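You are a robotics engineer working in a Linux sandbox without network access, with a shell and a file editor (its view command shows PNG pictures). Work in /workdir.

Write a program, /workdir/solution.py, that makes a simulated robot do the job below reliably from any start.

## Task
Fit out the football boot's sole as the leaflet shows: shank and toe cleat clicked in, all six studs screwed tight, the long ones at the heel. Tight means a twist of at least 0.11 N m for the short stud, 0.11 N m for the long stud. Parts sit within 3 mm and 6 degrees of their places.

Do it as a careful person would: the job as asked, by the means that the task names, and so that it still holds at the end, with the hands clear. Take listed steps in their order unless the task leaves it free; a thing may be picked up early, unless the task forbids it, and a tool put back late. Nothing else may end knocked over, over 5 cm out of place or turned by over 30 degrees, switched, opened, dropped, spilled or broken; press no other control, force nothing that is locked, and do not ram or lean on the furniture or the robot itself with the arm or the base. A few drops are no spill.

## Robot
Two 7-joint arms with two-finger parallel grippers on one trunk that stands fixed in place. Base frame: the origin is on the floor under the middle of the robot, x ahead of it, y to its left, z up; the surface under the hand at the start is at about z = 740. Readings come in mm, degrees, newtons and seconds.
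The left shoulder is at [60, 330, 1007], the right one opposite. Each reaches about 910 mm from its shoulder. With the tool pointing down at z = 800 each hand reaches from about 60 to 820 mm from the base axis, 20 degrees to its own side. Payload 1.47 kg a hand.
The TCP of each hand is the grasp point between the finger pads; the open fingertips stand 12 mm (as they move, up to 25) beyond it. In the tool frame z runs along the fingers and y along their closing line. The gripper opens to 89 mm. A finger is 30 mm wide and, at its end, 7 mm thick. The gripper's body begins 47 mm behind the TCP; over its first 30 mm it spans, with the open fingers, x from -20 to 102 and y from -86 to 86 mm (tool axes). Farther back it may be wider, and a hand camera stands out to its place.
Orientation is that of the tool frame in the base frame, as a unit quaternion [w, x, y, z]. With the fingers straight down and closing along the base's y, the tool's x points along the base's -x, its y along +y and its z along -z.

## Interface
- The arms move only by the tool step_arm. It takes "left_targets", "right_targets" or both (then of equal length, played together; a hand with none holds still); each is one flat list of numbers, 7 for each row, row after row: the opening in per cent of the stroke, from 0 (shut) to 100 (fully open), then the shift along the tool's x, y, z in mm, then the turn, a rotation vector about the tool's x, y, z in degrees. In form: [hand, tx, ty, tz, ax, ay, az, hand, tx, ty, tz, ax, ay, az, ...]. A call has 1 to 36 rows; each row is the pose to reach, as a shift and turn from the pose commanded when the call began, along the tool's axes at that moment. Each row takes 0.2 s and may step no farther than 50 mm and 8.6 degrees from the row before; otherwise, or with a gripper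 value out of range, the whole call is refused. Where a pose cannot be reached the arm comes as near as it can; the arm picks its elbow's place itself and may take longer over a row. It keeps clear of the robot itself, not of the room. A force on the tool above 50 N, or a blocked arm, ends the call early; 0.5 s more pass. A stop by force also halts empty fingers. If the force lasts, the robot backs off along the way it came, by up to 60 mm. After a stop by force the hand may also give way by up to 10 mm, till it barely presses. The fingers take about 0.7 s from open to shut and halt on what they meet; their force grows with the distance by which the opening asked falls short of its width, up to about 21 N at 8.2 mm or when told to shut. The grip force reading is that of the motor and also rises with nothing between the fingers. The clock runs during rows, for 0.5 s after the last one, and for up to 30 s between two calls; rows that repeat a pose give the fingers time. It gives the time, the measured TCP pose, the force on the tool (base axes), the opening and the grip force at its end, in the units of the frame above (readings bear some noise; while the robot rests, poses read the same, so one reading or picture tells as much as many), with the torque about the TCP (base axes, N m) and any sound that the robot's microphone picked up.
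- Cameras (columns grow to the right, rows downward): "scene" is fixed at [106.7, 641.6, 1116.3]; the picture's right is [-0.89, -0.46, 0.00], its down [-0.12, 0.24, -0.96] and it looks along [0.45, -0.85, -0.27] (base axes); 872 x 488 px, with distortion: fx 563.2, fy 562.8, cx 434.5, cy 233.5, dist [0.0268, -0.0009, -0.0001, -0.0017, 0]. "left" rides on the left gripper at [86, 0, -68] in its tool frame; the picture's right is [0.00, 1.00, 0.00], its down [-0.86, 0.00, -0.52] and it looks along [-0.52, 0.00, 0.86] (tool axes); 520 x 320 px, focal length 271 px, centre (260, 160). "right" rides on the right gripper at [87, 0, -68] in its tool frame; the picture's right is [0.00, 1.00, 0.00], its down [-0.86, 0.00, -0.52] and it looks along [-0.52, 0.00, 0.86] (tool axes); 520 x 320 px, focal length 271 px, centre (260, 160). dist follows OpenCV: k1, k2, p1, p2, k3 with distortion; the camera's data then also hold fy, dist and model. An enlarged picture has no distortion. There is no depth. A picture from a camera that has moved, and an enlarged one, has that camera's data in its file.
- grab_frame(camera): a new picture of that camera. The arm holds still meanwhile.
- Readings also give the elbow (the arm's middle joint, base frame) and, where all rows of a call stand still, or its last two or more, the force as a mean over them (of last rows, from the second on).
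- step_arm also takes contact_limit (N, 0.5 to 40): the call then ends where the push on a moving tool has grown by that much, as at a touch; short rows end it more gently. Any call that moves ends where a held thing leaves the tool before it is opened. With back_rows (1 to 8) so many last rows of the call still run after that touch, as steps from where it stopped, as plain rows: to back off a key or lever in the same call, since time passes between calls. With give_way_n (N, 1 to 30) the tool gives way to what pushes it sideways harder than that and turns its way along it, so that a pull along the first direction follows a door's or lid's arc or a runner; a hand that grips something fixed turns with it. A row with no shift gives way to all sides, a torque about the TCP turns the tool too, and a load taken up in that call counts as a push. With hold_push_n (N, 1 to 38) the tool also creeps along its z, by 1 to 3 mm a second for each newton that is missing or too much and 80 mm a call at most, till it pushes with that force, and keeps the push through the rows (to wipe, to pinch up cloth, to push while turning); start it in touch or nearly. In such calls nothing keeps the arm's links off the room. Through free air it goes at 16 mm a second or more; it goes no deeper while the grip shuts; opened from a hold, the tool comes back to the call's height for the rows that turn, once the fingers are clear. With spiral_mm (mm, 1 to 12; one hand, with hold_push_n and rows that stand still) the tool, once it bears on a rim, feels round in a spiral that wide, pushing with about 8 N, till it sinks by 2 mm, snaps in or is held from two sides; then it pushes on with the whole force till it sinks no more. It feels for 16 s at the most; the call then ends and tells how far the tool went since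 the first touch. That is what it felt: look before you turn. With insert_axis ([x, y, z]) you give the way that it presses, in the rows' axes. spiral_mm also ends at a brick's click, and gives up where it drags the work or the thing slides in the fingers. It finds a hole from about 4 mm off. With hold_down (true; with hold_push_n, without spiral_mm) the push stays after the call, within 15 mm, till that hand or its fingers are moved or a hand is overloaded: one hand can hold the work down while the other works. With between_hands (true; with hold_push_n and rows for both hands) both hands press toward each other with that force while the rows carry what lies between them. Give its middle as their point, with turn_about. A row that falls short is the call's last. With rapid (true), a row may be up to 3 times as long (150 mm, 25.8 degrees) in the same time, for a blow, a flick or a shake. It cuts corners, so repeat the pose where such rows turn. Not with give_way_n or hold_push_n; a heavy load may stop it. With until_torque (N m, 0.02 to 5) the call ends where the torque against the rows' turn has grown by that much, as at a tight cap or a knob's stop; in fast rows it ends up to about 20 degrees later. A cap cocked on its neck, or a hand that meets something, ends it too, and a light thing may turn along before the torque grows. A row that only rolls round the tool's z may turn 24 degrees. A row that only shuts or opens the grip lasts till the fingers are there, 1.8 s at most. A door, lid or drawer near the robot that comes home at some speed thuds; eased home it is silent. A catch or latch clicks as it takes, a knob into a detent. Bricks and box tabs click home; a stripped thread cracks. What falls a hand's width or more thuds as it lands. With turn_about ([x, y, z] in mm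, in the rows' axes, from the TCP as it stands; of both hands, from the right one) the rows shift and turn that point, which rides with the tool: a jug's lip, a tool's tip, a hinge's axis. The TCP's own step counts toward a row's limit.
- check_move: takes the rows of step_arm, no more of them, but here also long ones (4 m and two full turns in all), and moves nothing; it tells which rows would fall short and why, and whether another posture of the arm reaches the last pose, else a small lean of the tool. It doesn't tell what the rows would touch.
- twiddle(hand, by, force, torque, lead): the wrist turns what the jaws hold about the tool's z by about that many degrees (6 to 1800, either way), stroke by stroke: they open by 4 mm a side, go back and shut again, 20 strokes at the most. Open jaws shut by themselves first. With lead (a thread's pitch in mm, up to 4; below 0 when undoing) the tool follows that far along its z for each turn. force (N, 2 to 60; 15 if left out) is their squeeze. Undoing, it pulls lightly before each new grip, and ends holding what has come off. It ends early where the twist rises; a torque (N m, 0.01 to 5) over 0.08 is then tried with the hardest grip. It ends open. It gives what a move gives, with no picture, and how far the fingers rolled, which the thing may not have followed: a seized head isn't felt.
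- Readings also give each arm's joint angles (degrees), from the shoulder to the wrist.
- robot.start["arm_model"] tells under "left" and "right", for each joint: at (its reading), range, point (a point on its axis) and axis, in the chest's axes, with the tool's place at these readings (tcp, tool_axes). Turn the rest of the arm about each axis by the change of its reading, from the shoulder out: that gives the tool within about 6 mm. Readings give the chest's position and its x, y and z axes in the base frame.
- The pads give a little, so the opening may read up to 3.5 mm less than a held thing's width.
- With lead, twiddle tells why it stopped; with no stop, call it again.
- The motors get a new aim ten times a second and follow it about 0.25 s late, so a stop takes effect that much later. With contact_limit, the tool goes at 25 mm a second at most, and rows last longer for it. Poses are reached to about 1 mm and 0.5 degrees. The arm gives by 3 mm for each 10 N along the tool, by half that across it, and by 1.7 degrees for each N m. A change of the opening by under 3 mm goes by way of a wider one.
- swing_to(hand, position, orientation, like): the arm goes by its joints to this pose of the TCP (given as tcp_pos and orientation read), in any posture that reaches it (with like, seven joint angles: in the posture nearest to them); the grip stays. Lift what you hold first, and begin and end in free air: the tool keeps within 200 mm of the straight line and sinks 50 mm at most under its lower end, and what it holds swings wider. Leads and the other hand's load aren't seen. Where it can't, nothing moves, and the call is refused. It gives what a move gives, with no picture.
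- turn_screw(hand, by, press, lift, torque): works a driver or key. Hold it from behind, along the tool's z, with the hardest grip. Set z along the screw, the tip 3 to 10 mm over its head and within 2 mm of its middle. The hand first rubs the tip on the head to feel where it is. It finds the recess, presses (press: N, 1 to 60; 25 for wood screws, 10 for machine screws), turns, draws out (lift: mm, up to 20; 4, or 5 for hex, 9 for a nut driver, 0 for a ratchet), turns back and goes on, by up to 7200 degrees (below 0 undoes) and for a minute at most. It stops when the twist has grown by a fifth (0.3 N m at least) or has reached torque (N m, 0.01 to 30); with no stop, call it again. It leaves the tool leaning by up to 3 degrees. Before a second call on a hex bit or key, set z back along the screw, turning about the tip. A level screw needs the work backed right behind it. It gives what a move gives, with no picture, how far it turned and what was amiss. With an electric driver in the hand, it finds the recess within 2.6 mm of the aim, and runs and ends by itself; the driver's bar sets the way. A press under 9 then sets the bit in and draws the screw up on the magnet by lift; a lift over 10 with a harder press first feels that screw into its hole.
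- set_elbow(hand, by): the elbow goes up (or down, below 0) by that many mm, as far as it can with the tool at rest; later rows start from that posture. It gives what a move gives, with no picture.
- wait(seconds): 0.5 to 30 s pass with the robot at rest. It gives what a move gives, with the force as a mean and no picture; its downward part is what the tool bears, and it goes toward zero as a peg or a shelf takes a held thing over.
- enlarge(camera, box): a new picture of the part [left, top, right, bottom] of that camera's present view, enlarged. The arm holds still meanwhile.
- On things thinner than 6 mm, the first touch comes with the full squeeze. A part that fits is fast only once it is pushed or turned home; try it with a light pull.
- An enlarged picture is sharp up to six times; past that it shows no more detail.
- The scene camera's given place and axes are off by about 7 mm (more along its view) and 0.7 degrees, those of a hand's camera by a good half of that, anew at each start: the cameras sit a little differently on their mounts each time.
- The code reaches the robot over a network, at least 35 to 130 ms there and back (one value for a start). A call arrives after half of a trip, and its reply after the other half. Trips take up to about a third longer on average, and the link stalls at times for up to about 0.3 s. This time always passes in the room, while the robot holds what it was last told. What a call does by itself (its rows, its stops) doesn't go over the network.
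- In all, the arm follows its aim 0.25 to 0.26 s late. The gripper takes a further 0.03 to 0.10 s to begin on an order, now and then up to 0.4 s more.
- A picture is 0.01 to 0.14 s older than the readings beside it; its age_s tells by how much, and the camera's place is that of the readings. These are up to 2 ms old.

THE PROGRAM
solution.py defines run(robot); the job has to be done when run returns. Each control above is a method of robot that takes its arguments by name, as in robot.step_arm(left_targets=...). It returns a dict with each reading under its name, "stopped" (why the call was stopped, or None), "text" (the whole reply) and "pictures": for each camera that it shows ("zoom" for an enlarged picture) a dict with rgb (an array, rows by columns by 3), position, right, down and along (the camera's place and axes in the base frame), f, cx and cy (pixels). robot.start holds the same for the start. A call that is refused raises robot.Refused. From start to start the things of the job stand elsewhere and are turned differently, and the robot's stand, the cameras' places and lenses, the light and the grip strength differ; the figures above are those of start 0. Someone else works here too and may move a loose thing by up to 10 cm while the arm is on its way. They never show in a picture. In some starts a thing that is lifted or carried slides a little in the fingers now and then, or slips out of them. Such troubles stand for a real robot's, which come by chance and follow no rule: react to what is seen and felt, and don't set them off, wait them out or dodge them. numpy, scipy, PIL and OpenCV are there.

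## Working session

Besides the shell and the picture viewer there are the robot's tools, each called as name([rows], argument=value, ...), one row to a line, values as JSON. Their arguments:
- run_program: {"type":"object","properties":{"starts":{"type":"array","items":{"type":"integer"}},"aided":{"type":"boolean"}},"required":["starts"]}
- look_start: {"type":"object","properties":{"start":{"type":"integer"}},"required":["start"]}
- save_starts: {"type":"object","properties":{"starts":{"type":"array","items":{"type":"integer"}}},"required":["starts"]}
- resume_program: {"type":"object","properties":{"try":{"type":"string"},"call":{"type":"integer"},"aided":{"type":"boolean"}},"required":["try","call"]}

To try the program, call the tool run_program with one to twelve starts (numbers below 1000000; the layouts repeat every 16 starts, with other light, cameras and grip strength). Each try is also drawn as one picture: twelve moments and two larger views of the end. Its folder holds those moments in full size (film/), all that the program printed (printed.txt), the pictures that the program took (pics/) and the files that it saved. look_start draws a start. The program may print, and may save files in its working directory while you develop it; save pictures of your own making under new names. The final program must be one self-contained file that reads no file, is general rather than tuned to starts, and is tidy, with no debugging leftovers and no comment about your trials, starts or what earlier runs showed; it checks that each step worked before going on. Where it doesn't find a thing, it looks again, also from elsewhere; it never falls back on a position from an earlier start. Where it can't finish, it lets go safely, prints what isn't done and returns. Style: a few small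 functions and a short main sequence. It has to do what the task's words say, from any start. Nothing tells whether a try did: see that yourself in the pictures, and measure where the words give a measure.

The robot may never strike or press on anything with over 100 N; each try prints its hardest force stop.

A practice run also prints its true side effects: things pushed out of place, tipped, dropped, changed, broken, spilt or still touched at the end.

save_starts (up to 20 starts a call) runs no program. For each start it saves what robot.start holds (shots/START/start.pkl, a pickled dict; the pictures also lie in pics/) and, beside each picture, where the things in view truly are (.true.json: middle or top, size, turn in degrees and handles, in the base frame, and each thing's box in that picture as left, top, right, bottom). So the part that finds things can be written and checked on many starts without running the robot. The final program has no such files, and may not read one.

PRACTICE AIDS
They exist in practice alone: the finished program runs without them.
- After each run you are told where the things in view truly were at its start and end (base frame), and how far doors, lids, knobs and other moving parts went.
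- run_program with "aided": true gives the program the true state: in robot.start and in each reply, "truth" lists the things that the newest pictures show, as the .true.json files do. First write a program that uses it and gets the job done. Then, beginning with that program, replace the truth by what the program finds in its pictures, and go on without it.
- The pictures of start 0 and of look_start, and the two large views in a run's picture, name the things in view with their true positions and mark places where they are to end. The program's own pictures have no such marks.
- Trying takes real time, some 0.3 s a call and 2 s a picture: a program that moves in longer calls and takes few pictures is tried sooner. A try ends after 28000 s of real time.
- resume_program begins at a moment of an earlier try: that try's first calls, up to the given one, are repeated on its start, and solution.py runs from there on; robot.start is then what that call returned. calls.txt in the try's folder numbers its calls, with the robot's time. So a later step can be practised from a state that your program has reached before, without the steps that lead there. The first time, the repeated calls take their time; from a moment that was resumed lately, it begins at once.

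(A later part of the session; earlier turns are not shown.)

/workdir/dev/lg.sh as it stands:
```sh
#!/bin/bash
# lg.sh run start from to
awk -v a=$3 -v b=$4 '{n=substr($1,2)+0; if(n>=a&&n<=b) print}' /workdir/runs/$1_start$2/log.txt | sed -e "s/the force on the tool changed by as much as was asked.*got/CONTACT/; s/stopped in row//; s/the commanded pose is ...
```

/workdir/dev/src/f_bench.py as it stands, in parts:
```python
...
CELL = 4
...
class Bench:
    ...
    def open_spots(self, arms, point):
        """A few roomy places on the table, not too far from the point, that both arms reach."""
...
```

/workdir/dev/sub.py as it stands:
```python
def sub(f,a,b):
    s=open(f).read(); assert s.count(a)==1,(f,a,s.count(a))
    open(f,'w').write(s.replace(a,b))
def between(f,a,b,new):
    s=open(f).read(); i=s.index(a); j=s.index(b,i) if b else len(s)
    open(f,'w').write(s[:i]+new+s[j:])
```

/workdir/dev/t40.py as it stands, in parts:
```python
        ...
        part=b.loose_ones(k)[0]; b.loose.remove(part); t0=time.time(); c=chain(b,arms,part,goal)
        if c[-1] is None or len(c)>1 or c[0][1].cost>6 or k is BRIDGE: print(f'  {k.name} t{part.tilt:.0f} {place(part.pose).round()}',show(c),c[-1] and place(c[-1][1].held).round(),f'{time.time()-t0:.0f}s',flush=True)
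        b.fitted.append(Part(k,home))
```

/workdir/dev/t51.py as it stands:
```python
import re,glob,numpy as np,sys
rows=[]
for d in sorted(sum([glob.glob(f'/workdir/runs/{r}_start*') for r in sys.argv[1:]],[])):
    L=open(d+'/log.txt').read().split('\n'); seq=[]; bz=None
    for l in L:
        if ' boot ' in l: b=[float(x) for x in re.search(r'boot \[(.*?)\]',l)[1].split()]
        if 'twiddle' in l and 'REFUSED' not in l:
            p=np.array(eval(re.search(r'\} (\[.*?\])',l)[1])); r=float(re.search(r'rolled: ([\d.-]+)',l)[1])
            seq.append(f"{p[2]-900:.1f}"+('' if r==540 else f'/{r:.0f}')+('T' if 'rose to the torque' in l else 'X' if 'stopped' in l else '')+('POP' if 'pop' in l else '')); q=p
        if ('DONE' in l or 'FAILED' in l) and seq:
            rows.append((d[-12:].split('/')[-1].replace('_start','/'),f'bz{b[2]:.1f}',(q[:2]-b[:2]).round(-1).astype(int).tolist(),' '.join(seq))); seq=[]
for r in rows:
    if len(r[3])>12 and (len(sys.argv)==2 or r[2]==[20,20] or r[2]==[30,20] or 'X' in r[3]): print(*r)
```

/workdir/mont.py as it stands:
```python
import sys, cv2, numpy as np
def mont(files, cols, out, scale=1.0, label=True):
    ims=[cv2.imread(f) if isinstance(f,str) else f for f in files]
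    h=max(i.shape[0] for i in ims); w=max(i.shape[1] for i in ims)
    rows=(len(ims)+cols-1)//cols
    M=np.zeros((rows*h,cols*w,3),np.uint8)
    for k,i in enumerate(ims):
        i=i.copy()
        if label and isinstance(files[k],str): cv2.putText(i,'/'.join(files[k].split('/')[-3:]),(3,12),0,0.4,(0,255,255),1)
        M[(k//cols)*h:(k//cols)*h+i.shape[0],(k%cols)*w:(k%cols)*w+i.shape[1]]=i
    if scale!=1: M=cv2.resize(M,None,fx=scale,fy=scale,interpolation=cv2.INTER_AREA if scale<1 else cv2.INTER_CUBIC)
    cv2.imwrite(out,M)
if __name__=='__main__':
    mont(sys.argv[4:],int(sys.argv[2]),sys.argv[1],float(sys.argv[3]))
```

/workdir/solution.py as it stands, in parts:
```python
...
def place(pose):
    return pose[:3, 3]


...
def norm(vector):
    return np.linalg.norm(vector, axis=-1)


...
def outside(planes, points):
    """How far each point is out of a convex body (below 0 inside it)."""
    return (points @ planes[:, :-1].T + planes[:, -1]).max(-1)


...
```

```bash
cd /workdir/dev; export OMP_NUM_THREADS=1 OPENBLAS_NUM_THREADS=1; python3 - <<'E'
from sub import *
between('src/f_bench.py','    def open_spots','def colour_match','''    def open_spots(self, arms, point):
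        """A few roomy places on the table, not too far from the point, that are easy to reach."""
        room = cv2.distanceTransform(np.pad(self.bare, 1).astype(np.uint8), cv2.DIST_L2, 5)[1:-1, 1:-1] * CELL
        cells, room = self.cells[::5, ::5].reshape(-1, 3), room[::5, ::5].ravel()
        for part in self.loose:
            room = np.minimum(room, norm(cells - place(part.pose)) - part.kind.radius)
        reaches = np.array([norm((cells - arm.shoulder)[:, :2]) for arm in arms])
        excess = [75 - room, norm(cells - point), 130 - outside(self.supports[-1][0], cells),
                  reaches.max(0) - 620, abs(reaches.min(0) - 440) - 120]
        costs = np.where(room < 30, np.inf, [8, 0.25, 3, 0.5, 3] @ np.maximum(excess, 0))
        spots = []
        while len(spots) < 4 and costs.min() < np.inf:
            spots.append(cells[costs.argmin()])
            costs[norm(cells - spots[-1]) < 130] = np.inf
        return spots


''')
E
sed -i 's/ or c\[0\]\[1\].cost>6 or k is BRIDGE:/:/; s/,c\[-1\] and place(c\[-1\]\[1\].held).round(),/,[place(x[1].target)[:2].round() for x in c[:-1]],/' t40.py
(python3 t40.py 0 1 2 3 4 5 6 7 > o1.txt &  python3 t40.py 8 9 10 11 12 13 14 15 > o2.txt; wait); cat o1.txt o2.txt | grep -v "True$" | sed 's/array//g'; cd ..; dev/build.sh dev; cp solution.py dev/sol_020.py
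```

```text
  forefoot rail t0 [488. 172. 745.] cle:l14.9t24>24 dir:l3.4t0>0 [([453., 279.])] 19s
  short stud t90 [ 463. -131.  749.] cle:r6.3t25>25 rai:l14.8t0>49 dir:r4.4t20>19 [([ 353., -201.]), ([ 573., -261.])] 17s
  short stud t90 [ 407. -134.  749.] cle:r1.9t0>0 rai:r16.5t0>49 dir:l6.4t0>39 [([333., -61.]), ([373., 359.])] 14s
  short stud t90 [ 491. -216.  748.] cle:r11.5t30>30 rai:r14.8t0>49 dir:r5.0t0>39 [([ 353., -221.]), ([ 593., -301.])] 22s
  long stud t104 [ 403. -330.  749.] rai:r20.2t10>54 dir:r5.0t0>39 [([ 593., -301.])] 8s
  toe cleat t180 [571. 324. 745.] rai:l16.0t10>58 rai:r11.7t10>56 dir:r1.3t0>0 [([ 563., -131.]), ([ 623., -211.])] 10s
  short stud t0 [ 361. -114.  750.] cle:r4.6t0>0 dir:r1.6t0>0 [([ 523., -171.])] 30s
  short stud t0 [ 418. -265.  750.] cle:r4.8t0>0 dir:r1.6t0>0 [([ 543., -151.])] 28s
  forefoot rail t0 [716.   8. 745.] cle:l12.3t5>5 dir:l3.1t0>0 [([553., 379.])] 17s
  long stud t104 [ 529. -228.  749.] rai:r15.8t10>54 dir:r5.9t10>29 [([ 593., -151.])] 5s
  forefoot rail t0 [400. -40. 745.] cle:r15.9t25>25 dir:r3.8t0>0 [([313., -91.])] 28s
  short stud t90 [ 393. -284.  749.] rai:r18.5t0>49 dir:l4.6t20>19 [([393., 249.])] 7s
  long stud t104 [ 468. -382.  750.] rai:r18.9t10>54 dir:l5.6t0>39 [([393., 249.])] 6s
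  short stud t90 [ 441. -182.  749.] cle:r8.4t24>24 rai:l14.1t39>10 dir:r4.5t20>19 [([ 543., -251.]), ([283., -91.])] 50s
1363 lines
```

run_program(starts=[112,113,114,115,116,120,122,123,124,125,126,127])

```text
start 112: the program ran to its end; ended at 1588 s after 491 calls; force stops 0; side effects: none; picture: runs/020_start112/film.png
truly, at the start (base frame, mm): forefoot rail middle [761.0, 55.0, 744.0], turned 154.0 degrees; forefoot rail middle [522.0, 222.0, 744.0], turned 22.0 degrees; heel bridge middle [501.0, 135.0, 744.0], turned -116.0 degrees; arch shank middle [697.0, 108.0, 746.0], turned 98.0 degrees; toe cleat middle [585.0, 101.0, 747.0], turned 21.0 degrees; short stud middle [405.0, -94.0, 750.0], turned 161.0 degrees; short stud middle [427.0, -332.0, 750.0], turned -177.0 degrees; short stud middle [655.0, -237.0, 750.0], turned 120.0 degrees; short stud middle [589.0, -325.0, 760.0], turned -39.0 degrees; long stud middle [505.0, -322.0, 752.0], turned 131.0 degrees; long stud middle [585.0, -418.0, 752.0], turned -113.0 degrees
truly, at the end (base frame, mm): forefoot rail middle [569.0, -121.0, 877.0], turned 90.0 degrees; forefoot rail middle [618.0, -121.0, 877.0], turned 90.0 degrees; heel bridge middle [595.0, -14.0, 877.0], turned 179.0 degrees; arch shank middle [595.0, -58.0, 879.0], turned 90.0 degrees; toe cleat middle [591.0, -177.0, 880.0], turned -90.0 degrees; short stud middle [569.0, -145.0, 885.0], turned 45.0 degrees; short stud middle [618.0, -145.0, 885.0], turned 105.0 degrees; short stud middle [569.0, -97.0, 885.0], turned 105.0 degrees; short stud middle [618.0, -97.0, 885.0], turned -137.0 degrees; long stud middle [575.0, -14.0, 887.0], turned 45.0 degrees; long stud middle [616.0, -14.0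, 887.0], turned 74.0 degrees

start 113: the program ran to its end; ended at 1751 s after 590 calls; force stops 0; side effects: none; picture: runs/020_start113/film.png
truly, at the start (base frame, mm): forefoot rail middle [326.0, 132.0, 744.0], turned -169.0 degrees; forefoot rail middle [290.0, 255.0, 744.0], turned -179.0 degrees; heel bridge middle [396.0, 296.0, 744.0], turned -124.0 degrees; arch shank middle [587.0, 207.0, 746.0], turned -2.0 degrees; toe cleat middle [566.0, 137.0, 747.0], turned -133.0 degrees; short stud middle [287.0, -102.0, 750.0], turned 133.0 degrees; short stud middle [323.0, -242.0, 750.0], turned -142.0 degrees; short stud middle [538.0, -112.0, 750.0], turned -160.0 degrees; short stud middle [439.0, -175.0, 760.0], turned -39.0 degrees; long stud middle [242.0, -116.0, 752.0], turned 154.0 degrees; long stud middle [565.0, -201.0, 752.0], turned 112.0 degrees
truly, at the end (base frame, mm): forefoot rail middle [468.0, 29.0, 877.0], turned 90.0 degrees; forefoot rail middle [418.0, 29.0, 877.0], turned 90.0 degrees; heel bridge middle [445.0, 136.0, 877.0], turned 180.0 degrees; arch shank middle [445.0, 92.0, 879.0], turned -90.0 degrees; toe cleat middle [441.0, -27.0, 880.0], turned -90.0 degrees; short stud middle [468.0, 5.0, 885.0], turned -11.0 degrees; short stud middle [419.0, 53.0, 885.0], turned 102.0 degrees; short stud middle [419.0, 5.0, 885.0], turned 106.0 degrees; short stud middle [467.0, 53.0, 885.0], turned -136.0 degrees; long stud middle [424.0, 136.0, 887.0], turned 105.0 degrees; long stud middle [466.0, 136.0, 887.0], turned 76.0 degrees; red scrap tray middle [475.0, 740.0, 760.0], turned -90.0 degrees; new roughing drum middle [315.0, 780.0, 758.0], turned -90.0 degrees
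Trying again: the toe cleat did not come up.
Trying again: the toe cleat did not go in.
Trying again: the left arm was stopped: stopped in row 8 (left hand): the held thing left the tool; the commanded pose is now the measured one.

start 114: the program ran to its end; ended at 1586 s after 506 calls; force stops 0; side effects: none; picture: runs/020_start114/film.png
truly, at the start (base frame, mm): forefoot rail middle [430.0, 65.0, 744.0], turned -1.0 degrees; forefoot rail middle [462.0, 142.0, 744.0], turned -176.0 degrees; heel bridge middle [527.0, 146.0, 744.0], turned -83.0 degrees; arch shank middle [661.0, 163.0, 746.0], turned 90.0 degrees; toe cleat middle [622.0, 196.0, 747.0], turned 88.0 degrees; short stud middle [541.0, -229.0, 760.0], turned -90.0 degrees; short stud middle [398.0, -298.0, 750.0], turned -163.0 degrees; short stud middle [654.0, -200.0, 750.0], turned 116.0 degrees; short stud middle [589.0, -275.0, 760.0], turned -39.0 degrees; long stud middle [466.0, -255.0, 752.0], turned -87.0 degrees; long stud middle [743.0, -218.0, 752.0], turned 142.0 degrees
truly, at the end (base frame, mm): forefoot rail middle [618.0, -71.0, 877.0], turned 90.0 degrees; forefoot rail middle [569.0, -71.0, 877.0], turned 90.0 degrees; heel bridge middle [595.0, 37.0, 877.0], turned 0.0 degrees; arch shank middle [595.0, -8.0, 879.0], turned 90.0 degrees; toe cleat middle [591.0, -127.0, 880.0], turned 90.0 degrees; short stud middle [618.0, -47.0, 885.0], turned 165.0 degrees; short stud middle [618.0, -95.0, 885.0], turned 105.0 degrees; short stud middle [569.0, -95.0, 885.0], turned -17.0 degrees; short stud middle [569.0, -47.0, 885.0], turned -134.0 degrees; long stud middle [574.0, 36.0, 887.0], turned 163.0 degrees; long stud middle [615.0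, 36.0, 887.0], turned 45.0 degrees; new roughing drum middle [465.0, 680.0, 758.0], turned -90.0 degrees; red scrap tray middle [625.0, 640.0, 760.0], turned -90.0 degrees; clamp flange middle [595.0, 880.0, 862.0], turned -90.0 degrees; brass brush middle [595.0, 880.0, 844.0], turned -90.0 degrees; spindle guard middle [608.0, 880.0, 847.0], turned -90.0 degrees
Trying again: the shank did not come up.

start 115: the program ran to its end; ended at 1989 s after 642 calls; force stops 0; side effects: none; picture: runs/020_start115/film.png
truly, at the start (base frame, mm): forefoot rail middle [487.0, 172.0, 744.0], turned -175.0 degrees; forefoot rail middle [566.0, 270.0, 744.0], turned 68.0 degrees; heel bridge middle [380.0, 201.0, 744.0], turned -104.0 degrees; arch shank middle [580.0, 179.0, 746.0], turned 77.0 degrees; toe cleat middle [603.0, 69.0, 747.0], turned 180.0 degrees; short stud middle [407.0, -133.0, 748.0], turned -31.0 degrees; short stud middle [410.0, -269.0, 750.0], turned 161.0 degrees; short stud middle [464.0, -130.0, 748.0], turned -2.0 degrees; short stud middle [566.0, -155.0, 750.0], turned 7.0 degrees; long stud middle [441.0, -225.0, 762.0], turned -22.0 degrees; long stud middle [646.0, -205.0, 752.0], turned -135.0 degrees
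truly, at the end (base frame, mm): forefoot rail middle [469.0, -20.0, 877.0], turned 90.0 degrees; forefoot rail middle [517.0, -21.0, 877.0], turned -90.0 degrees; heel bridge middle [495.0, 86.0, 877.0], turned 0.0 degrees; arch shank middle [495.0, 42.0, 879.0], turned -90.0 degrees; toe cleat middle [491.0, -77.0, 880.0], turned -90.0 degrees; short stud middle [468.0, 3.0, 885.0], turned 34.0 degrees; short stud middle [518.0, -45.0, 885.0], turned 136.0 degrees; short stud middle [517.0, 3.0, 885.0], turned 107.0 degrees; short stud middle [469.0, -45.0, 885.0], turned -73.0 degrees; long stud middle [515.0, 86.0, 887.0], turned -132.0 degrees; long stud middle [474.0, 86.0, 887.0], turned -164.0 degrees
Trying again: the heel bridge did not come up.

start 116: the program ran to its end; ended at 1854 s after 575 calls; force stops 0; side effects: none; picture: runs/020_start116/film.png
truly, at the start (base frame, mm): forefoot rail middle [337.0, -49.0, 744.0], turned 136.0 degrees; forefoot rail middle [343.0, 124.0, 744.0], turned 64.0 degrees; heel bridge middle [545.0, 152.0, 744.0], turned -98.0 degrees; arch shank middle [612.0, 301.0, 746.0], turned -162.0 degrees; toe cleat middle [548.0, 90.0, 747.0], turned -124.0 degrees; short stud middle [338.0, -119.0, 750.0], turned 107.0 degrees; short stud middle [392.0, -393.0, 750.0], turned -8.0 degrees; short stud middle [491.0, -216.0, 748.0], turned 102.0 degrees; short stud middle [548.0, -286.0, 750.0], turned -157.0 degrees; long stud middle [402.0, -329.0, 749.0], turned 43.0 degrees; long stud middle [489.0, -371.0, 762.0], turned -5.0 degrees
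truly, at the end (base frame, mm): forefoot rail middle [518.0, -121.0, 877.0], turned -90.0 degrees; forefoot rail middle [469.0, -121.0, 877.0], turned 90.0 degrees; heel bridge middle [495.0, -14.0, 877.0], turned 1.0 degrees; arch shank middle [495.0, -58.0, 879.0], turned 90.0 degrees; toe cleat middle [491.0, -177.0, 880.0], turned -90.0 degrees; short stud middle [518.0, -145.0, 885.0], turned -14.0 degrees; short stud middle [469.0, -97.0, 885.0], turned -75.0 degrees; short stud middle [518.0, -97.0, 885.0], turned -46.0 degrees; short stud middle [469.0, -145.0, 885.0], turned 105.0 degrees; long stud middle [516.0, -14.0, 887.0], turned -44.0 degrees; long stud middle [475.0, -14.0, 887.0], turned -73.0 degrees

start 120: the program ran to its end; ended at 1674 s after 519 calls; force stops 0; side effects: none; picture: runs/020_start120/film.png
truly, at the start (base frame, mm): forefoot rail middle [557.0, 97.0, 744.0], turned 155.0 degrees; forefoot rail middle [343.0, 40.0, 744.0], turned -129.0 degrees; heel bridge middle [431.0, 303.0, 744.0], turned -70.0 degrees; arch shank middle [552.0, 396.0, 746.0], turned 6.0 degrees; toe cleat middle [536.0, 308.0, 747.0], turned 7.0 degrees; short stud middle [361.0, -115.0, 750.0], turned -141.0 degrees; short stud middle [252.0, -187.0, 750.0], turned 50.0 degrees; short stud middle [537.0, 42.0, 750.0], turned -12.0 degrees; short stud middle [582.0, -111.0, 750.0], turned -74.0 degrees; long stud middle [255.0, -118.0, 752.0], turned -48.0 degrees; long stud middle [597.0, -221.0, 752.0], turned -162.0 degrees; leaflet middle [730.0, 20.0, 873.0], turned -90.0 degrees
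truly, at the end (base frame, mm): forefoot rail middle [468.0, 29.0, 877.0], turned 90.0 degrees; forefoot rail middle [419.0, 29.0, 877.0], turned -90.0 degrees; heel bridge middle [445.0, 136.0, 877.0], turned 0.0 degrees; arch shank middle [445.0, 92.0, 879.0], turned -90.0 degrees; toe cleat middle [441.0, -27.0, 880.0], turned 90.0 degrees; short stud middle [467.0, 53.0, 885.0], turned -167.0 degrees; short stud middle [467.0, 5.0, 885.0], turned -77.0 degrees; short stud middle [418.0, 53.0, 885.0], turned -137.0 degrees; short stud middle [418.0, 5.0, 885.0], turned 163.0 degrees; long stud middle [424.0, 136.0, 887.0], turned -134.0 degrees; long stud middle [466.0, 136.0, 887.0], turned -164.0 degrees; red scrap tray middle [475.0, 740.0, 760.0], turned -90.0 degrees; new roughing drum middle [315.0, 780.0, 758.0], turned -90.0 degrees
Trying again: the shank did not come up.

start 122: the program ran to its end; ended at 1681 s after 530 calls; force stops 0; side effects: none; picture: runs/020_start122/film.png
truly, at the start (base frame, mm): forefoot rail middle [562.0, 124.0, 744.0], turned 9.0 degrees; forefoot rail middle [367.0, 381.0, 744.0], turned -150.0 degrees; heel bridge middle [340.0, 221.0, 744.0], turned -90.0 degrees; arch shank middle [683.0, 339.0, 746.0], turned 171.0 degrees; toe cleat middle [551.0, 307.0, 747.0], turned -103.0 degrees; short stud middle [292.0, 32.0, 750.0], turned -95.0 degrees; short stud middle [418.0, -266.0, 750.0], turned 109.0 degrees; short stud middle [557.0, -110.0, 750.0], turned 140.0 degrees; short stud middle [554.0, -44.0, 750.0], turned 96.0 degrees; long stud middle [256.0, -154.0, 752.0], turned 99.0 degrees; long stud middle [628.0, -108.0, 752.0], turned 9.0 degrees
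truly, at the end (base frame, mm): forefoot rail middle [419.0, 29.0, 877.0], turned -90.0 degrees; forefoot rail middle [468.0, 29.0, 877.0], turned 90.0 degrees; heel bridge middle [445.0, 137.0, 877.0], turned 0.0 degrees; arch shank middle [445.0, 92.0, 879.0], turned 90.0 degrees; toe cleat middle [441.0, -27.0, 880.0], turned -90.0 degrees; short stud middle [418.0, 53.0, 885.0], turned 163.0 degrees; short stud middle [467.0, 53.0, 885.0], turned -75.0 degrees; short stud middle [418.0, 5.0, 885.0], turned 45.0 degrees; short stud middle [467.0, 5.0, 885.0], turned -12.0 degrees; long stud middle [465.0, 136.0, 887.0], turned 48.0 degrees; long stud middle [424.0, 136.0, 887.0], turned -160.0 degrees; red scrap tray middle [475.0, 740.0, 760.0], turned -90.0 degrees
Trying again: the forefoot rail did not come up.

start 123: the program ran to its end; ended at 1637 s after 502 calls; force stops 0; side effects: none; picture: runs/020_start123/film.png
truly, at the start (base frame, mm): forefoot rail middle [472.0, 196.0, 744.0], turned -39.0 degrees; forefoot rail middle [716.0, 9.0, 744.0], turned 178.0 degrees; heel bridge middle [549.0, 265.0, 744.0], turned -85.0 degrees; arch shank middle [661.0, 194.0, 746.0], turned 109.0 degrees; toe cleat middle [696.0, 131.0, 747.0], turned -146.0 degrees; short stud middle [449.0, -60.0, 750.0], turned -39.0 degrees; short stud middle [541.0, -271.0, 760.0], turned -73.0 degrees; short stud middle [657.0, -128.0, 750.0], turned -92.0 degrees; short stud middle [703.0, -123.0, 750.0], turned 53.0 degrees; long stud middle [541.0, -225.0, 762.0], turned -22.0 degrees; long stud middle [706.0, -270.0, 752.0], turned 55.0 degrees
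truly, at the end (base frame, mm): forefoot rail middle [618.0, -21.0, 877.0], turned -90.0 degrees; forefoot rail middle [569.0, -21.0, 877.0], turned 90.0 degrees; heel bridge middle [596.0, 86.0, 877.0], turned 0.0 degrees; arch shank middle [595.0, 42.0, 879.0], turned 90.0 degrees; toe cleat middle [591.0, -77.0, 880.0], turned -90.0 degrees; short stud middle [569.0, -45.0, 885.0], turned 165.0 degrees; short stud middle [617.0, 3.0, 885.0], turned -137.0 degrees; short stud middle [568.0, 3.0, 885.0], turned -136.0 degrees; short stud middle [618.0, -45.0, 885.0], turned -76.0 degrees; long stud middle [615.0, 86.0, 887.0], turned 165.0 degrees; long stud middle [574.0, 86.0, 887.0], turned -15.0 degrees; new roughing drum middle [465.0, 730.0, 758.0], turned -90.0 degrees; red scrap tray middle [625.0, 690.0, 760.0], turned -90.0 degrees

start 124: the program ran to its end; ended at 1855 s after 627 calls; force stops 0; side effects: none; picture: runs/020_start124/film.png
truly, at the start (base frame, mm): forefoot rail middle [347.0, 145.0, 744.0], turned -144.0 degrees; forefoot rail middle [585.0, 212.0, 744.0], turned -150.0 degrees; heel bridge middle [413.0, 229.0, 744.0], turned -113.0 degrees; arch shank middle [610.0, 307.0, 746.0], turned -166.0 degrees; toe cleat middle [666.0, 278.0, 747.0], turned 39.0 degrees; short stud middle [353.0, -10.0, 750.0], turned -120.0 degrees; short stud middle [411.0, -252.0, 750.0], turned -105.0 degrees; short stud middle [415.0, -46.0, 750.0], turned -8.0 degrees; short stud middle [489.0, -175.0, 760.0], turned -39.0 degrees; long stud middle [350.0, -169.0, 752.0], turned 76.0 degrees; long stud middle [529.0, -228.0, 749.0], turned -62.0 degrees
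truly, at the end (base frame, mm): forefoot rail middle [468.0, 29.0, 877.0], turned 90.0 degrees; forefoot rail middle [518.0, 29.0, 877.0], turned 90.0 degrees; heel bridge middle [495.0, 136.0, 877.0], turned -180.0 degrees; arch shank middle [495.0, 92.0, 879.0], turned 90.0 degrees; toe cleat middle [491.0, -27.0, 880.0], turned -89.0 degrees; short stud middle [468.0, 5.0, 885.0], turned 107.0 degrees; short stud middle [517.0, 5.0, 885.0], turned -165.0 degrees; short stud middle [517.0, 53.0, 885.0], turned 46.0 degrees; short stud middle [468.0, 53.0, 885.0], turned -136.0 degrees; long stud middle [474.0, 136.0, 887.0], turned -13.0 degrees; long stud middle [515.0, 136.0, 887.0], turned -128.0 degrees
Trying again: the fingers cannot get at the shank.
Trying again: the shank did not come up.
Trying again: the left arm was stopped: stopped in row 1 (left hand): the held thing left the tool; the commanded pose is now the measured one.

start 125: the program ran to its end; ended at 1002 s after 405 calls; force stops 0; side effects: none; picture: runs/020_start125/film.png
truly, at the start (base frame, mm): forefoot rail middle [399.0, -41.0, 744.0], turned -103.0 degrees; forefoot rail middle [333.0, 176.0, 744.0], turned -58.0 degrees; heel bridge middle [419.0, 135.0, 744.0], turned -95.0 degrees; arch shank middle [709.0, 123.0, 746.0], turned 159.0 degrees; toe cleat middle [562.0, 185.0, 747.0], turned -106.0 degrees; short stud middle [354.0, -159.0, 750.0], turned 25.0 degrees; short stud middle [392.0, -286.0, 748.0], turned 175.0 degrees; short stud middle [589.0, -168.0, 750.0], turned 41.0 degrees; short stud middle [547.0, -198.0, 750.0], turned -172.0 degrees; long stud middle [339.0, -306.0, 752.0], turned 101.0 degrees; long stud middle [470.0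, -382.0, 749.0], turned -20.0 degrees; leaflet middle [719.0, -162.0, 873.0], turned -89.0 degrees
truly, at the end (base frame, mm): forefoot rail middle [518.0, -71.0, 877.0], turned -90.0 degrees; forefoot rail middle [428.0, 46.0, 744.0], turned 88.0 degrees; heel bridge middle [419.0, 135.0, 744.0], turned -95.0 degrees; arch shank middle [495.0, -8.0, 879.0], turned 90.0 degrees; toe cleat middle [491.0, -127.0, 880.0], turned -90.0 degrees; short stud middle [354.0, -159.0, 750.0], turned 25.0 degrees; short stud middle [392.0, -286.0, 748.0], turned 175.0 degrees; short stud middle [589.0, -168.0, 750.0], turned 41.0 degrees; short stud middle [547.0, -198.0, 750.0], turned -172.0 degrees; long stud middle [339.0, -306.0, 752.0], turned 101.0 degrees; long stud middle [470.0, -382.0, 749.0], turned -20.0 degrees; red scrap tray middle [525.0, 640.0, 760.0], turned -90.0 degrees; new roughing drum middle [365.0, 680.0, 758.0], turned -90.0 degrees; spindle guard middle [508.0, 880.0, 847.0], turned -90.0 degrees; brass brush middle [495.0, 880.0, 844.0], turned -90.0 degrees; worn roughing drum middle [495.0, 880.0, 800.0], turned -90.0 degrees
Trying again: the right arm was stopped: stopped in row 17 (right hand): the held thing left the tool; the commanded pose is now the measured one.
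Trying again: the fingers cannot get at the forefoot rail.
Trying again: the fingers cannot get at the forefoot rail.
Trying again: the fingers cannot get at the forefoot rail.
Trying again: the fingers cannot get at the forefoot rail.
Trying again: the fingers cannot get at the forefoot rail.
Trying again: the fingers cannot get at the forefoot rail.
Trying again: the fingers cannot get at the forefoot rail.
Trying again: the fingers cannot get at the forefoot rail.
Trying again: the fingers cannot get at the forefoot rail.
Trying again: the fingers cannot get at the forefoot rail.
Trying again: the fingers cannot get at the forefoot rail.
Trying again: the fingers cannot get at the forefoot rail.
Trying again: the fingers cannot get at the forefoot rail.
Trying again: the fingers cannot get at the forefoot rail.
Trying again: the fingers cannot get at the forefoot rail.
Trying again: the fingers cannot get at the forefoot rail.
Stopped, as the forefoot rail could not be fitted. Not done: forefoot rail, heel bridge, short stud, short stud, short stud, short stud, long stud, long stud.

start 126: the program ran to its end; ended at 2223 s after 914 calls; force stops 0; side effects: none; picture: runs/020_start126/film.png
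truly, at the start (base frame, mm): forefoot rail middle [657.0, -140.0, 744.0], turned 97.0 degrees; forefoot rail middle [361.0, 36.0, 744.0], turned 17.0 degrees; heel bridge middle [588.0, 107.0, 744.0], turned -121.0 degrees; arch shank middle [656.0, 45.0, 746.0], turned 75.0 degrees; toe cleat middle [666.0, -18.0, 747.0], turned -111.0 degrees; short stud middle [461.0, -277.0, 750.0], turned -55.0 degrees; short stud middle [512.0, -416.0, 750.0], turned -111.0 degrees; short stud middle [683.0, -219.0, 750.0], turned -96.0 degrees; short stud middle [645.0, -232.0, 750.0], turned -89.0 degrees; long stud middle [344.0, -242.0, 752.0], turned 9.0 degrees; long stud middle [670.0, -399.0, 752.0], turned -40.0 degrees
truly, at the end (base frame, mm): forefoot rail middle [567.0, -121.0, 877.0], turned 90.0 degrees; forefoot rail middle [518.0, -121.0, 877.0], turned 90.0 degrees; heel bridge middle [545.0, -14.0, 877.0], turned 180.0 degrees; arch shank middle [545.0, -58.0, 879.0], turned 90.0 degrees; toe cleat middle [541.0, -177.0, 880.0], turned -90.0 degrees; short stud middle [568.0, -145.0, 885.0], turned -164.0 degrees; short stud middle [519.0, -97.0, 885.0], turned 103.0 degrees; short stud middle [384.0, 259.0, 749.0], turned 30.0 degrees; short stud middle [519.0, -145.0, 885.0], turned 164.0 degrees; long stud middle [344.0, -242.0, 752.0], turned 9.0 degrees; long stud middle [670.0, -399.0, 752.0], turned -40.0 degrees; new roughing drum middle [415.0, 630.0, 758.0], turned -90.0 degrees; red scrap tray middle [575.0, 590.0, 760.0], turned -90.0 degrees; spindle guard middle [558.0, 830.0, 847.0], turned -90.0 degrees; brass brush middle [545.0, 830.0, 844.0], turned -90.0 degrees; worn roughing drum middle [545.0, 830.0, 800.0], turned -90.0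 degrees
Trying again: the short stud did not come up.
Trying again: the short stud is not where it was expected.
Trying again: the short stud is not where it was expected.
Trying again: the fingers cannot get at the short stud.
Stopped, as no short stud was found. Not done: short stud, long stud, long stud.

start 127: the program ran to its end; ended at 1707 s after 545 calls; force stops 0; side effects: none; picture: runs/020_start127/film.png
truly, at the start (base frame, mm): forefoot rail middle [364.0, 242.0, 744.0], turned 170.0 degrees; forefoot rail middle [306.0, 41.0, 744.0], turned -25.0 degrees; heel bridge middle [535.0, 178.0, 744.0], turned -62.0 degrees; arch shank middle [581.0, 322.0, 746.0], turned 115.0 degrees; toe cleat middle [600.0, 3.0, 747.0], turned -20.0 degrees; short stud middle [355.0, -238.0, 750.0], turned -149.0 degrees; short stud middle [309.0, -257.0, 750.0], turned -128.0 degrees; short stud middle [440.0, -182.0, 748.0], turned -7.0 degrees; short stud middle [543.0, -138.0, 750.0], turned 109.0 degrees; long stud middle [243.0, -287.0, 752.0], turned -83.0 degrees; long stud middle [439.0, -321.0, 762.0], turned -5.0 degrees; leaflet middle [741.0, -38.0, 873.0], turned -87.0 degrees
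truly, at the end (base frame, mm): forefoot rail middle [419.0, -71.0, 877.0], turned 90.0 degrees; forefoot rail middle [467.0, -71.0, 877.0], turned -90.0 degrees; heel bridge middle [445.0, 36.0, 877.0], turned 0.0 degrees; arch shank middle [445.0, -8.0, 879.0], turned 90.0 degrees; toe cleat middle [441.0, -127.0, 880.0], turned -91.0 degrees; short stud middle [419.0, -47.0, 885.0], turned 104.0 degrees; short stud middle [468.0, -95.0, 885.0], turned 166.0 degrees; short stud middle [468.0, -47.0, 885.0], turned 77.0 degrees; short stud middle [419.0, -95.0, 885.0], turned 46.0 degrees; long stud middle [465.0, 36.0, 887.0], turned 163.0 degrees; long stud middle [424.0, 36.0, 887.0], turned -46.0 degrees
```

```bash
cd /workdir; python3 dev/sm.py 020 | grep -v "on sole.*False\|cannot get at the forefoot" | cut -c1-170; python3 dev/t51.py 020 | awk '{print $2}' | sort | uniq -c | tr '\n' ' '; python3 dev/t51.py 020 | grep "X\|POP\|T "
```

```text
== 112: done 11/11, [489 1584s] DO
== 113: done 12/11, [588 1746s] DO
    103 pick_up FAILED: the toe cleat did not come up
    138 put_in FAILED: the toe cleat did not go in
    188 spiral [-1.  -0.7 -5.8]  it sank and bears again, or is held from two sides; the commanded pos
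    207 stopped in row 8 (left hand): the held thing left the tool; the commanded pose is now the measured one']
    207 carry FAILED: the left arm was stopped: stopped in row 8 (left hand): the held thing left the tool; the commanded pose is now the 
    267 heard: pop']
    279 heard: pop']
== 114: done 11/11, [504 1582s] DO
    76 pick_up FAILED: the shank did not come up
    210 spiral [-0.3  1.5 -0.7] 372s]     left step_arm {'hold_push_n': 10, 'spiral_mm': 4} [575.9, 37
== 115: done 11/11, [640 1984s] DO
    204 pick_up FAILED: the heel bridge did not come up
    406 spiral [-1.6  1.4 -1.4] 1050s]     left step_arm {'hold_push_n': 10, 'spiral_mm': 4} [461.1, 1
== 116: done 11/11, [573 1849s] DO
    421 spiral [ 0.1  0.5 -0.7] 1198s]     right step_arm {'hold_push_n': 10, 'spiral_mm': 4} [524.5, 
    546 spiral [-0.7  0.  -2. ] 1686s]     right step_arm {'hold_push_n': 10, 'spiral_mm': 4} [521.0, 
== 120: done 11/11, [517 1669s] DO
    76 pick_up FAILED: the shank did not come up
    338 spiral [-0.3 -0.3 -1.4] 840s]     left step_arm {'hold_push_n': 10, 'spiral_mm': 4} [422.2, 50
== 122: done 11/11, [528 1677s] DO
    115 spiral [-1.6  1.8 -2.6]  it sank and bears again, or is held from two sides; the commanded pos
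    130 pick_up FAILED: the forefoot rail did not come up
== 123: done 11/11, [500 1633s] DO
== 124: done 11/11, [625 1850s] DO
    75 plan FAILED: the fingers cannot get at the shank
    116 pick_up FAILED: the shank did not come up
    164 heard: thud']
    165 stopped in row 1 (left hand): the held thing left the tool; the commanded pose is now the measured one']
    165 carry FAILED: the left arm was stopped: stopped in row 1 (left hand): the held thing left the tool; the commanded pose is now the 
    226 spiral [-2.   0.2 -2.6]  it sank and bears again, or is held from two sides; the commanded pos
    275 spiral [-0.5  0.9 -5.8]  it sank and bears again, or is held from two sides; the commanded pos
    415  short stud score 0.35 slide [-5.6 -0. 4.3] pitch -13.0 gap 16.7 used False expected [468.6 52.5 910.3] y30 t0 
    466  short stud score 0.37 slide [-0.2 0. 3.6] pitch -2.0 gap 16.6 used True expected [518. 51.9 911. ] y150 t0 
    596 spiral [-1.  -0.7 -1.5] 1682s]     right step_arm {'hold_push_n': 10, 'spiral_mm': 4} [521.5, 
== 125: done 3/11, [403 994s] do_
    137 stopped in row 17 (right hand): the held thing left the tool; the commanded pose is now the measured one']
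    137 carry FAILED: the right arm was stopped: stopped in row 17 (right hand): the held thing left the tool; the commanded pose is now t
    ... 35
== 126: done 8/11, [912 2211s] do
    215 pick_up FAILED: the short stud did not come up
    545 approach FAILED: the short stud is not where it was expected
    722 plan FAILED: the fingers cannot get at the short stud
== 127: done 11/11, [541 1700s] DO
    416 spiral [-0.3  0.7 -1.8] 1129s]     right step_arm {'hold_push_n': 10, 'spiral_mm': 4} [457.2, 
      9 bz740.0      18 bz740.1      30 bz740.2       6 bz740.3 
```

```bash
cd /workdir; dev/lg.sh 020 126 380 700 200 | grep -v "twiddle\|none best 0.[0-3]" | head -70
```

```text
[388 985s] right {'contact_limit': 3} [377, 31.7, 771.4] F [-0.6, -0.4, -0.1] gap 18.7 [" 18 (right hand): CONTACT"]
[388 985s] lowered, off [ 1.7 0.2 -0.4]
[391 988s] identify [383.1 39.3 749.5] -> short stud 0.67 [384.8 38.5 749.5] y32 t0 1s
[397 997s] hunt True
[397 997s] plan short stud at [384.8 38.5 749.5] y32 t0 right cost 1.5 tilt 0->0 roll [ -0. 34. -17.]->[ 0. 56. 3.] side -0 depth 3.0 w 16.8/31 to [518.6 -96.7 889.1] y30 t0 1s
[402 1008s] identify [384.8 38.5 749.5] -> short stud 0.67 [384.8 38.6 749.5] y32 t0 1s
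[402 1008s] plan short stud at [384.8 38.6 749.5] y32 t0 right cost 1.0 tilt 0->0 roll [ -0. 34. -17.]->[ 0. 56. 3.] side -0 depth 3.0 w 16.8/31 to [518.6 -96.7 889.1] y30 t0 0s
[411 1023s] picked gap 16.9 of 16.8
[415 1029s] in hand short stud score 0.51 slide [ 0.7 -0. -0.4] pitch 1.4 gap 16.9 used False expected [518.4 -96.7 911.9] y30 t0 
[420 1037s] right {'contact_limit': 6} [519.1, -96.6, 911.5] F [0.7, 0.4, 1.1] gap 16.9 [" 15 (right hand): CONTACT"]
[420 1037s] lowered, off [ 0.3 -0.1 0.2]
[421 1044s] right {spiral} [518.8, -97.1, 911.1] F [-0.2, -0.2, -0.1] gap 16.9 [' [-0.3, -0.5, -0.4]', ' 3 (right hand): SANK; ']
[424 1047s] on sole short stud True score 0.67 off [-0. -0.4 0. ] yaw 30.0 
[446 1203s] DONE short stud real 1515
[460 1225s] identify ['short stud'] [385.3 259.2 748. ] -> none best 0.42 1s
[534 1376s] identify [387.7 260.8 748. ] -> short stud 0.43 [386.6 254.9 749.5] y36 t0 1s
[534 1376s] hunt True
[534 1376s] plan short stud at [386.6 254.9 749.5] y36 t0 left cost 4.1 tilt 10->10 roll [-3. 37. -8.]->[ -11. 66. -102.] side -0 depth 3.0 w 16.8/31 to [567.6 -96.7 889.1] y-90 t0 0s
[545 1397s] approach FAILED: the short stud is not where it was expected
[549 1406s] on sole short stud False score 0.40 off [4.7 2.8 0. ] yaw 51.3 
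[550 1406s] identify ['short stud'] [567.6 -96.7 889.1] -> none best 0.51 4s
[565 1430s] identify ['short stud'] [ 566.2 -165.8 881. ] -> none best 0.41 6s
[598 1499s] identify ['short stud'] [392.5 256.4 748. ] -> none best 0.41 1s
```

```bash
cd /workdir; dev/lg.sh 020 126 200 388 190 | grep -v "twiddle\|none best 0.[0-3]" | grep "identify\|FAIL\|hunt\|survey" | head -30; grep "identify" runs/020_start126/log.txt | grep "\[ *3[789][0-9.]* *2[56]" | sed 's/  */ /g' | cut -c1-150;  dev/lg.sh 020 126 715 724 200; python3 mont.py m1.png 3 0.8 runs/020_start126/v{460,534,538,540,542,545}.png; ls runs/020_start126/v5[34]*.png
```

```text
[207 360s] identify [ 681.4 -218.8 749.5] -> short stud 0.65 [ 683.1 -219.5 749.5] y24 t0 1s
[215 373s] pick_up FAILED: the short stud did not come up
[221 382s] identify ['short stud'] [ 518.5 -144.7 889.1] -> none best 0.50 5s
[225 390s] identify [ 660.5 -310.4 748. ] -> short stud 0.56 [ 657.1 -304.9 749.4] y43 t180 1s
[225 390s] hunt True
[228 398s] identify [ 643.1 -231.3 749.5] -> short stud 0.66 [ 645.1 -232.3 749.5] y31 t0 1s
[275 598s] identify [ 460.8 -277.1 749.5] -> short stud 0.63 [ 460.9 -277. 749.5] y65 t0 2s
[322 801s] identify [ 657.1 -304.9 749.4] -> short stud 0.48 [ 657.5 -304.9 749.4] y43 t180 2s
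[360 874s] identify ['short stud'] [518.6 -96.7 889.1] -> none best 0.51 4s
[365 885s] hunt True
[370 923s] identify [ 510.8 -415.5 749.5] -> short stud 0.62 [ 512. -416.1 749.5] y9 t0 2s
[344 841s] identify ['short stud'] [383.1 259.3 749.3] -> none best 0.29 1s
[347 848s] identify ['short stud'] [383.1 259.3 749.3] -> none best 0.27 1s
[349 852s] identify ['short stud'] [383.1 259.3 749.3] -> none best 0.33 2s
[352 860s] identify ['short stud'] [383.1 259.3 749.3] -> none best 0.28 1s
[365 885s] identify ['short stud'] [388.5 259.5 748. ] -> none best 0.28 1s
[397 997s] identify ['short stud'] [384.6 260.4 748. ] -> none best 0.27 1s
[460 1225s] identify ['short stud'] [385.3 259.2 748. ] -> none best 0.42 1s
[465 1235s] identify ['short stud'] [383.5 251.2 748. ] -> none best 0.33 2s
[484 1274s] identify ['short stud'] [393.1 255.2 748. ] -> none best 0.22 2s
[487 1279s] identify ['short stud'] [386. 254.9 748. ] -> none best 0.36 1s
[503 1312s] identify ['short stud'] [385.4 252.1 748. ] -> none best 0.22 1s
[530 1371s] identify ['short stud'] [386.5 260.5 748. ] -> none best 0.22 1s
[534 1376s] identify [387.7 260.8 748. ] -> short stud 0.43 [386.6 254.9 749.5] y36 t0 1s
[537 1381s] identify ['short stud'] [386.6 254.9 749.5] -> none best 0.39 1s
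[540 1385s] identify ['short stud'] [386.6 254.9 749.5] -> none best 0.28 2s
[542 1389s] identify ['short stud'] [386.6 254.9 749.5] -> none best 0.28 1s
[545 1397s] identify ['short stud'] [386.6 254.9 749.5] -> none best 0.30 1s
[555 1417s] identify ['short stud'] [382. 259.7 748. ] -> none best 0.28 1s
[558 1419s] identify ['short stud'] [386.1 260.1 748. ] -> none best 0.35 1s
[594 1494s] identify ['short stud'] [386.5 261.3 748. ] -> none best 0.31 1s
[598 1499s] identify ['short stud'] [392.5 256.4 748. ] -> none best 0.41 1s
[634 1578s] identify ['short stud'] [388.5 261.9 748. ] -> none best 0.36 2s
[635 1578s] identify ['short stud'] [380.8 252.7 748. ] -> none best 0.35 2s
[638 1585s] identify ['short stud'] [382. 262.1 748. ] -> none best 0.24 2s
[643 1594s] identify ['short stud'] [383.3 251.5 748. ] -> none best 0.23 2s
[690 1702s] identify ['short stud'] [385.3 256.3 748. ] -> none best 0.36 1s
[698 1713s] identify ['short stud'] [385.6 258.4 748. ] -> none best 0.35 2s
[760 1886s] identify ['short stud'] [392.3 258.4 748. ] -> none best 0.27 2s
[763 1890s] identify ['short stud'] [380.9 255.2 748. ] -> none best 0.27 2s
[785 1937s] identify ['short stud'] [384.8 260.6 748. ] -> none best 0.25 2s
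[804 1981s] identify ['short stud'] [389. 257. 748.] -> none best 0.26 2s
[808 1988s] identify ['short stud'] [389. 260.3 748. ] -> none best 0.41 2s
[830 2033s] identify ['short stud'] [387.9 262.5 748. ] -> none best 0.33 1s
[856 2100s] identify ['short stud'] [393.1 255.9 748. ] -> none best 0.22 1s
[860 2104s] identify ['short stud'] [385.4 260.3 748. ] -> none best 0.42 1s
[907 2207s] identify ['short stud'] [390.9 258.1 748. ] -> none best 0.27 2s
[911 2211s] identify ['short stud'] [381.1 255.3 748. ] -> none best 0.29 1s
[715 1758s] identify ['short stud'] [566.7 -70.2 881. ] -> none best 0.37 4s
[720 1775s] identify ['short stud'] [389.7 247.1 748. ] -> none best 0.35 1s
[721 1775s] identify ['short stud'] [ 776.9 -176.2 748. ] -> none best 0.26 1s
[722 1775s] identify [ 520.6 -164.8 881. ] -> short stud 0.67 [ 520.3 -145.2 886.5] y164 t1 5s
[722 1775s] hunt True
[722 1775s] plan FAILED: the fingers cannot get at the short stud
runs/020_start126/v53.png
runs/020_start126/v530.png
runs/020_start126/v531.png
runs/020_start126/v533.png
runs/020_start126/v534.png
runs/020_start126/v537.png
runs/020_start126/v54.png
runs/020_start126/v540.png
runs/020_start126/v542.png
runs/020_start126/v545.png
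runs/020_start126/v549.png[ WARN:0@0.029] global loadsave.cpp:275 findDecoder imread_('runs/020_start126/v538.png'): can't open/read file: check file path/integrity
Traceback (most recent call last):
  File "/workdir/mont.py", line 14, in <module>
    mont(sys.argv[4:],int(sys.argv[2]),sys.argv[1],float(sys.argv[3]))
    ~~~~^^^^^^^^^^^^^^^^^^^^^^^^^^^^^^^^^^^^^^^^^^^^^^^^^^^^^^^^^^^^^^
  File "/workdir/mont.py", line 4, in mont
    h=max(i.shape[0] for i in ims); w=max(i.shape[1] for i in ims)
  File "/workdir/mont.py", line 4, in <genexpr>
    h=max(i.shape[0] for i in ims); w=max(i.shape[1] for i in ims)
          ^^^^^^^
AttributeError: 'NoneType' object has no attribute 'shape'
```

View /workdir/m1.png

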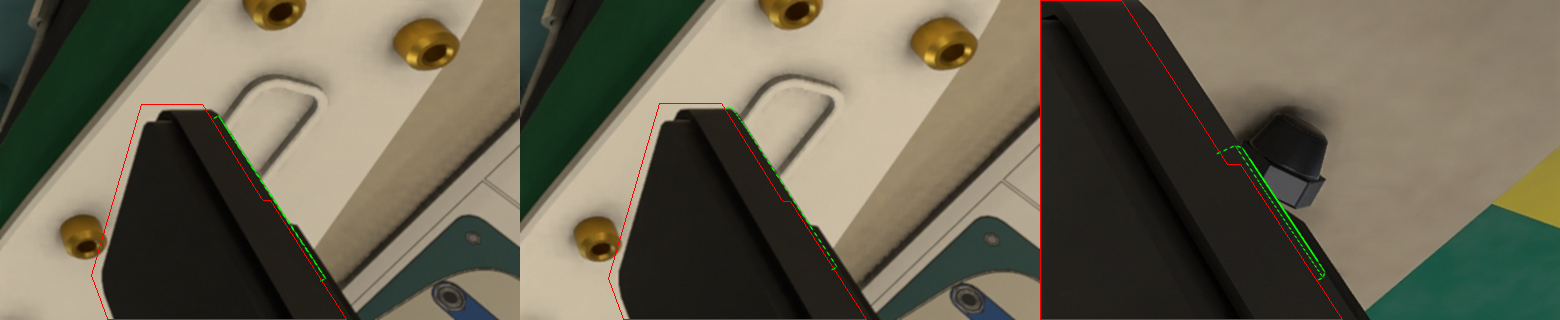

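```bash
cd /workdir; dev/lg.sh 020 126 318 345 220; python3 mont.py m1.png 4 0.75 runs/020_start126/v{322,344,347,349,460,534,537,540}.png
```

```text
[318 793s] right twiddle {'by': 540} [567.5, -144.7, 909.2] F [-0.2, -0.1, -0.3] gap 26.0 ['fingers rolled: 271.0', 'strokes: 4', 'stopped: TORQUE']
[319 794s] DONE short stud real 946
[319 794s] plan short stud at [ 657.1 -304.9 749.4] y43 t180 right cost 11.3 tilt 10->58 roll [ -8. 58. -41.]->[-82. 56. 141.] side 11 depth 3.0 w 19.4/33 to [383.1 259.3 749.3] y-150 t112 3s
[322 801s] identify [ 657.1 -304.9 749.4] -> short stud 0.48 [ 657.5 -304.9 749.4] y43 t180 2s
[322 801s] plan short stud at [ 657.5 -304.9 749.4] y43 t180 right cost 10.8 tilt 10->58 roll [ -8. 58. -41.]->[-82. 56. 141.] side 11 depth 3.0 w 19.4/33 to [383.1 259.3 749.3] y-150 t112 2s
[331 817s] picked gap 19.6 of 19.4
[341 838s] right {'contact_limit': 3} [390.5, 248.5, 767.8] F [-1.5, -1, 0.2] gap 19.6 [" 15 (right hand): CONTACT"]
[341 838s] lowered, off [ 1.5 -0.5 -0.7]
[344 841s] identify ['short stud'] [383.1 259.3 749.3] -> none best 0.29 1s
```

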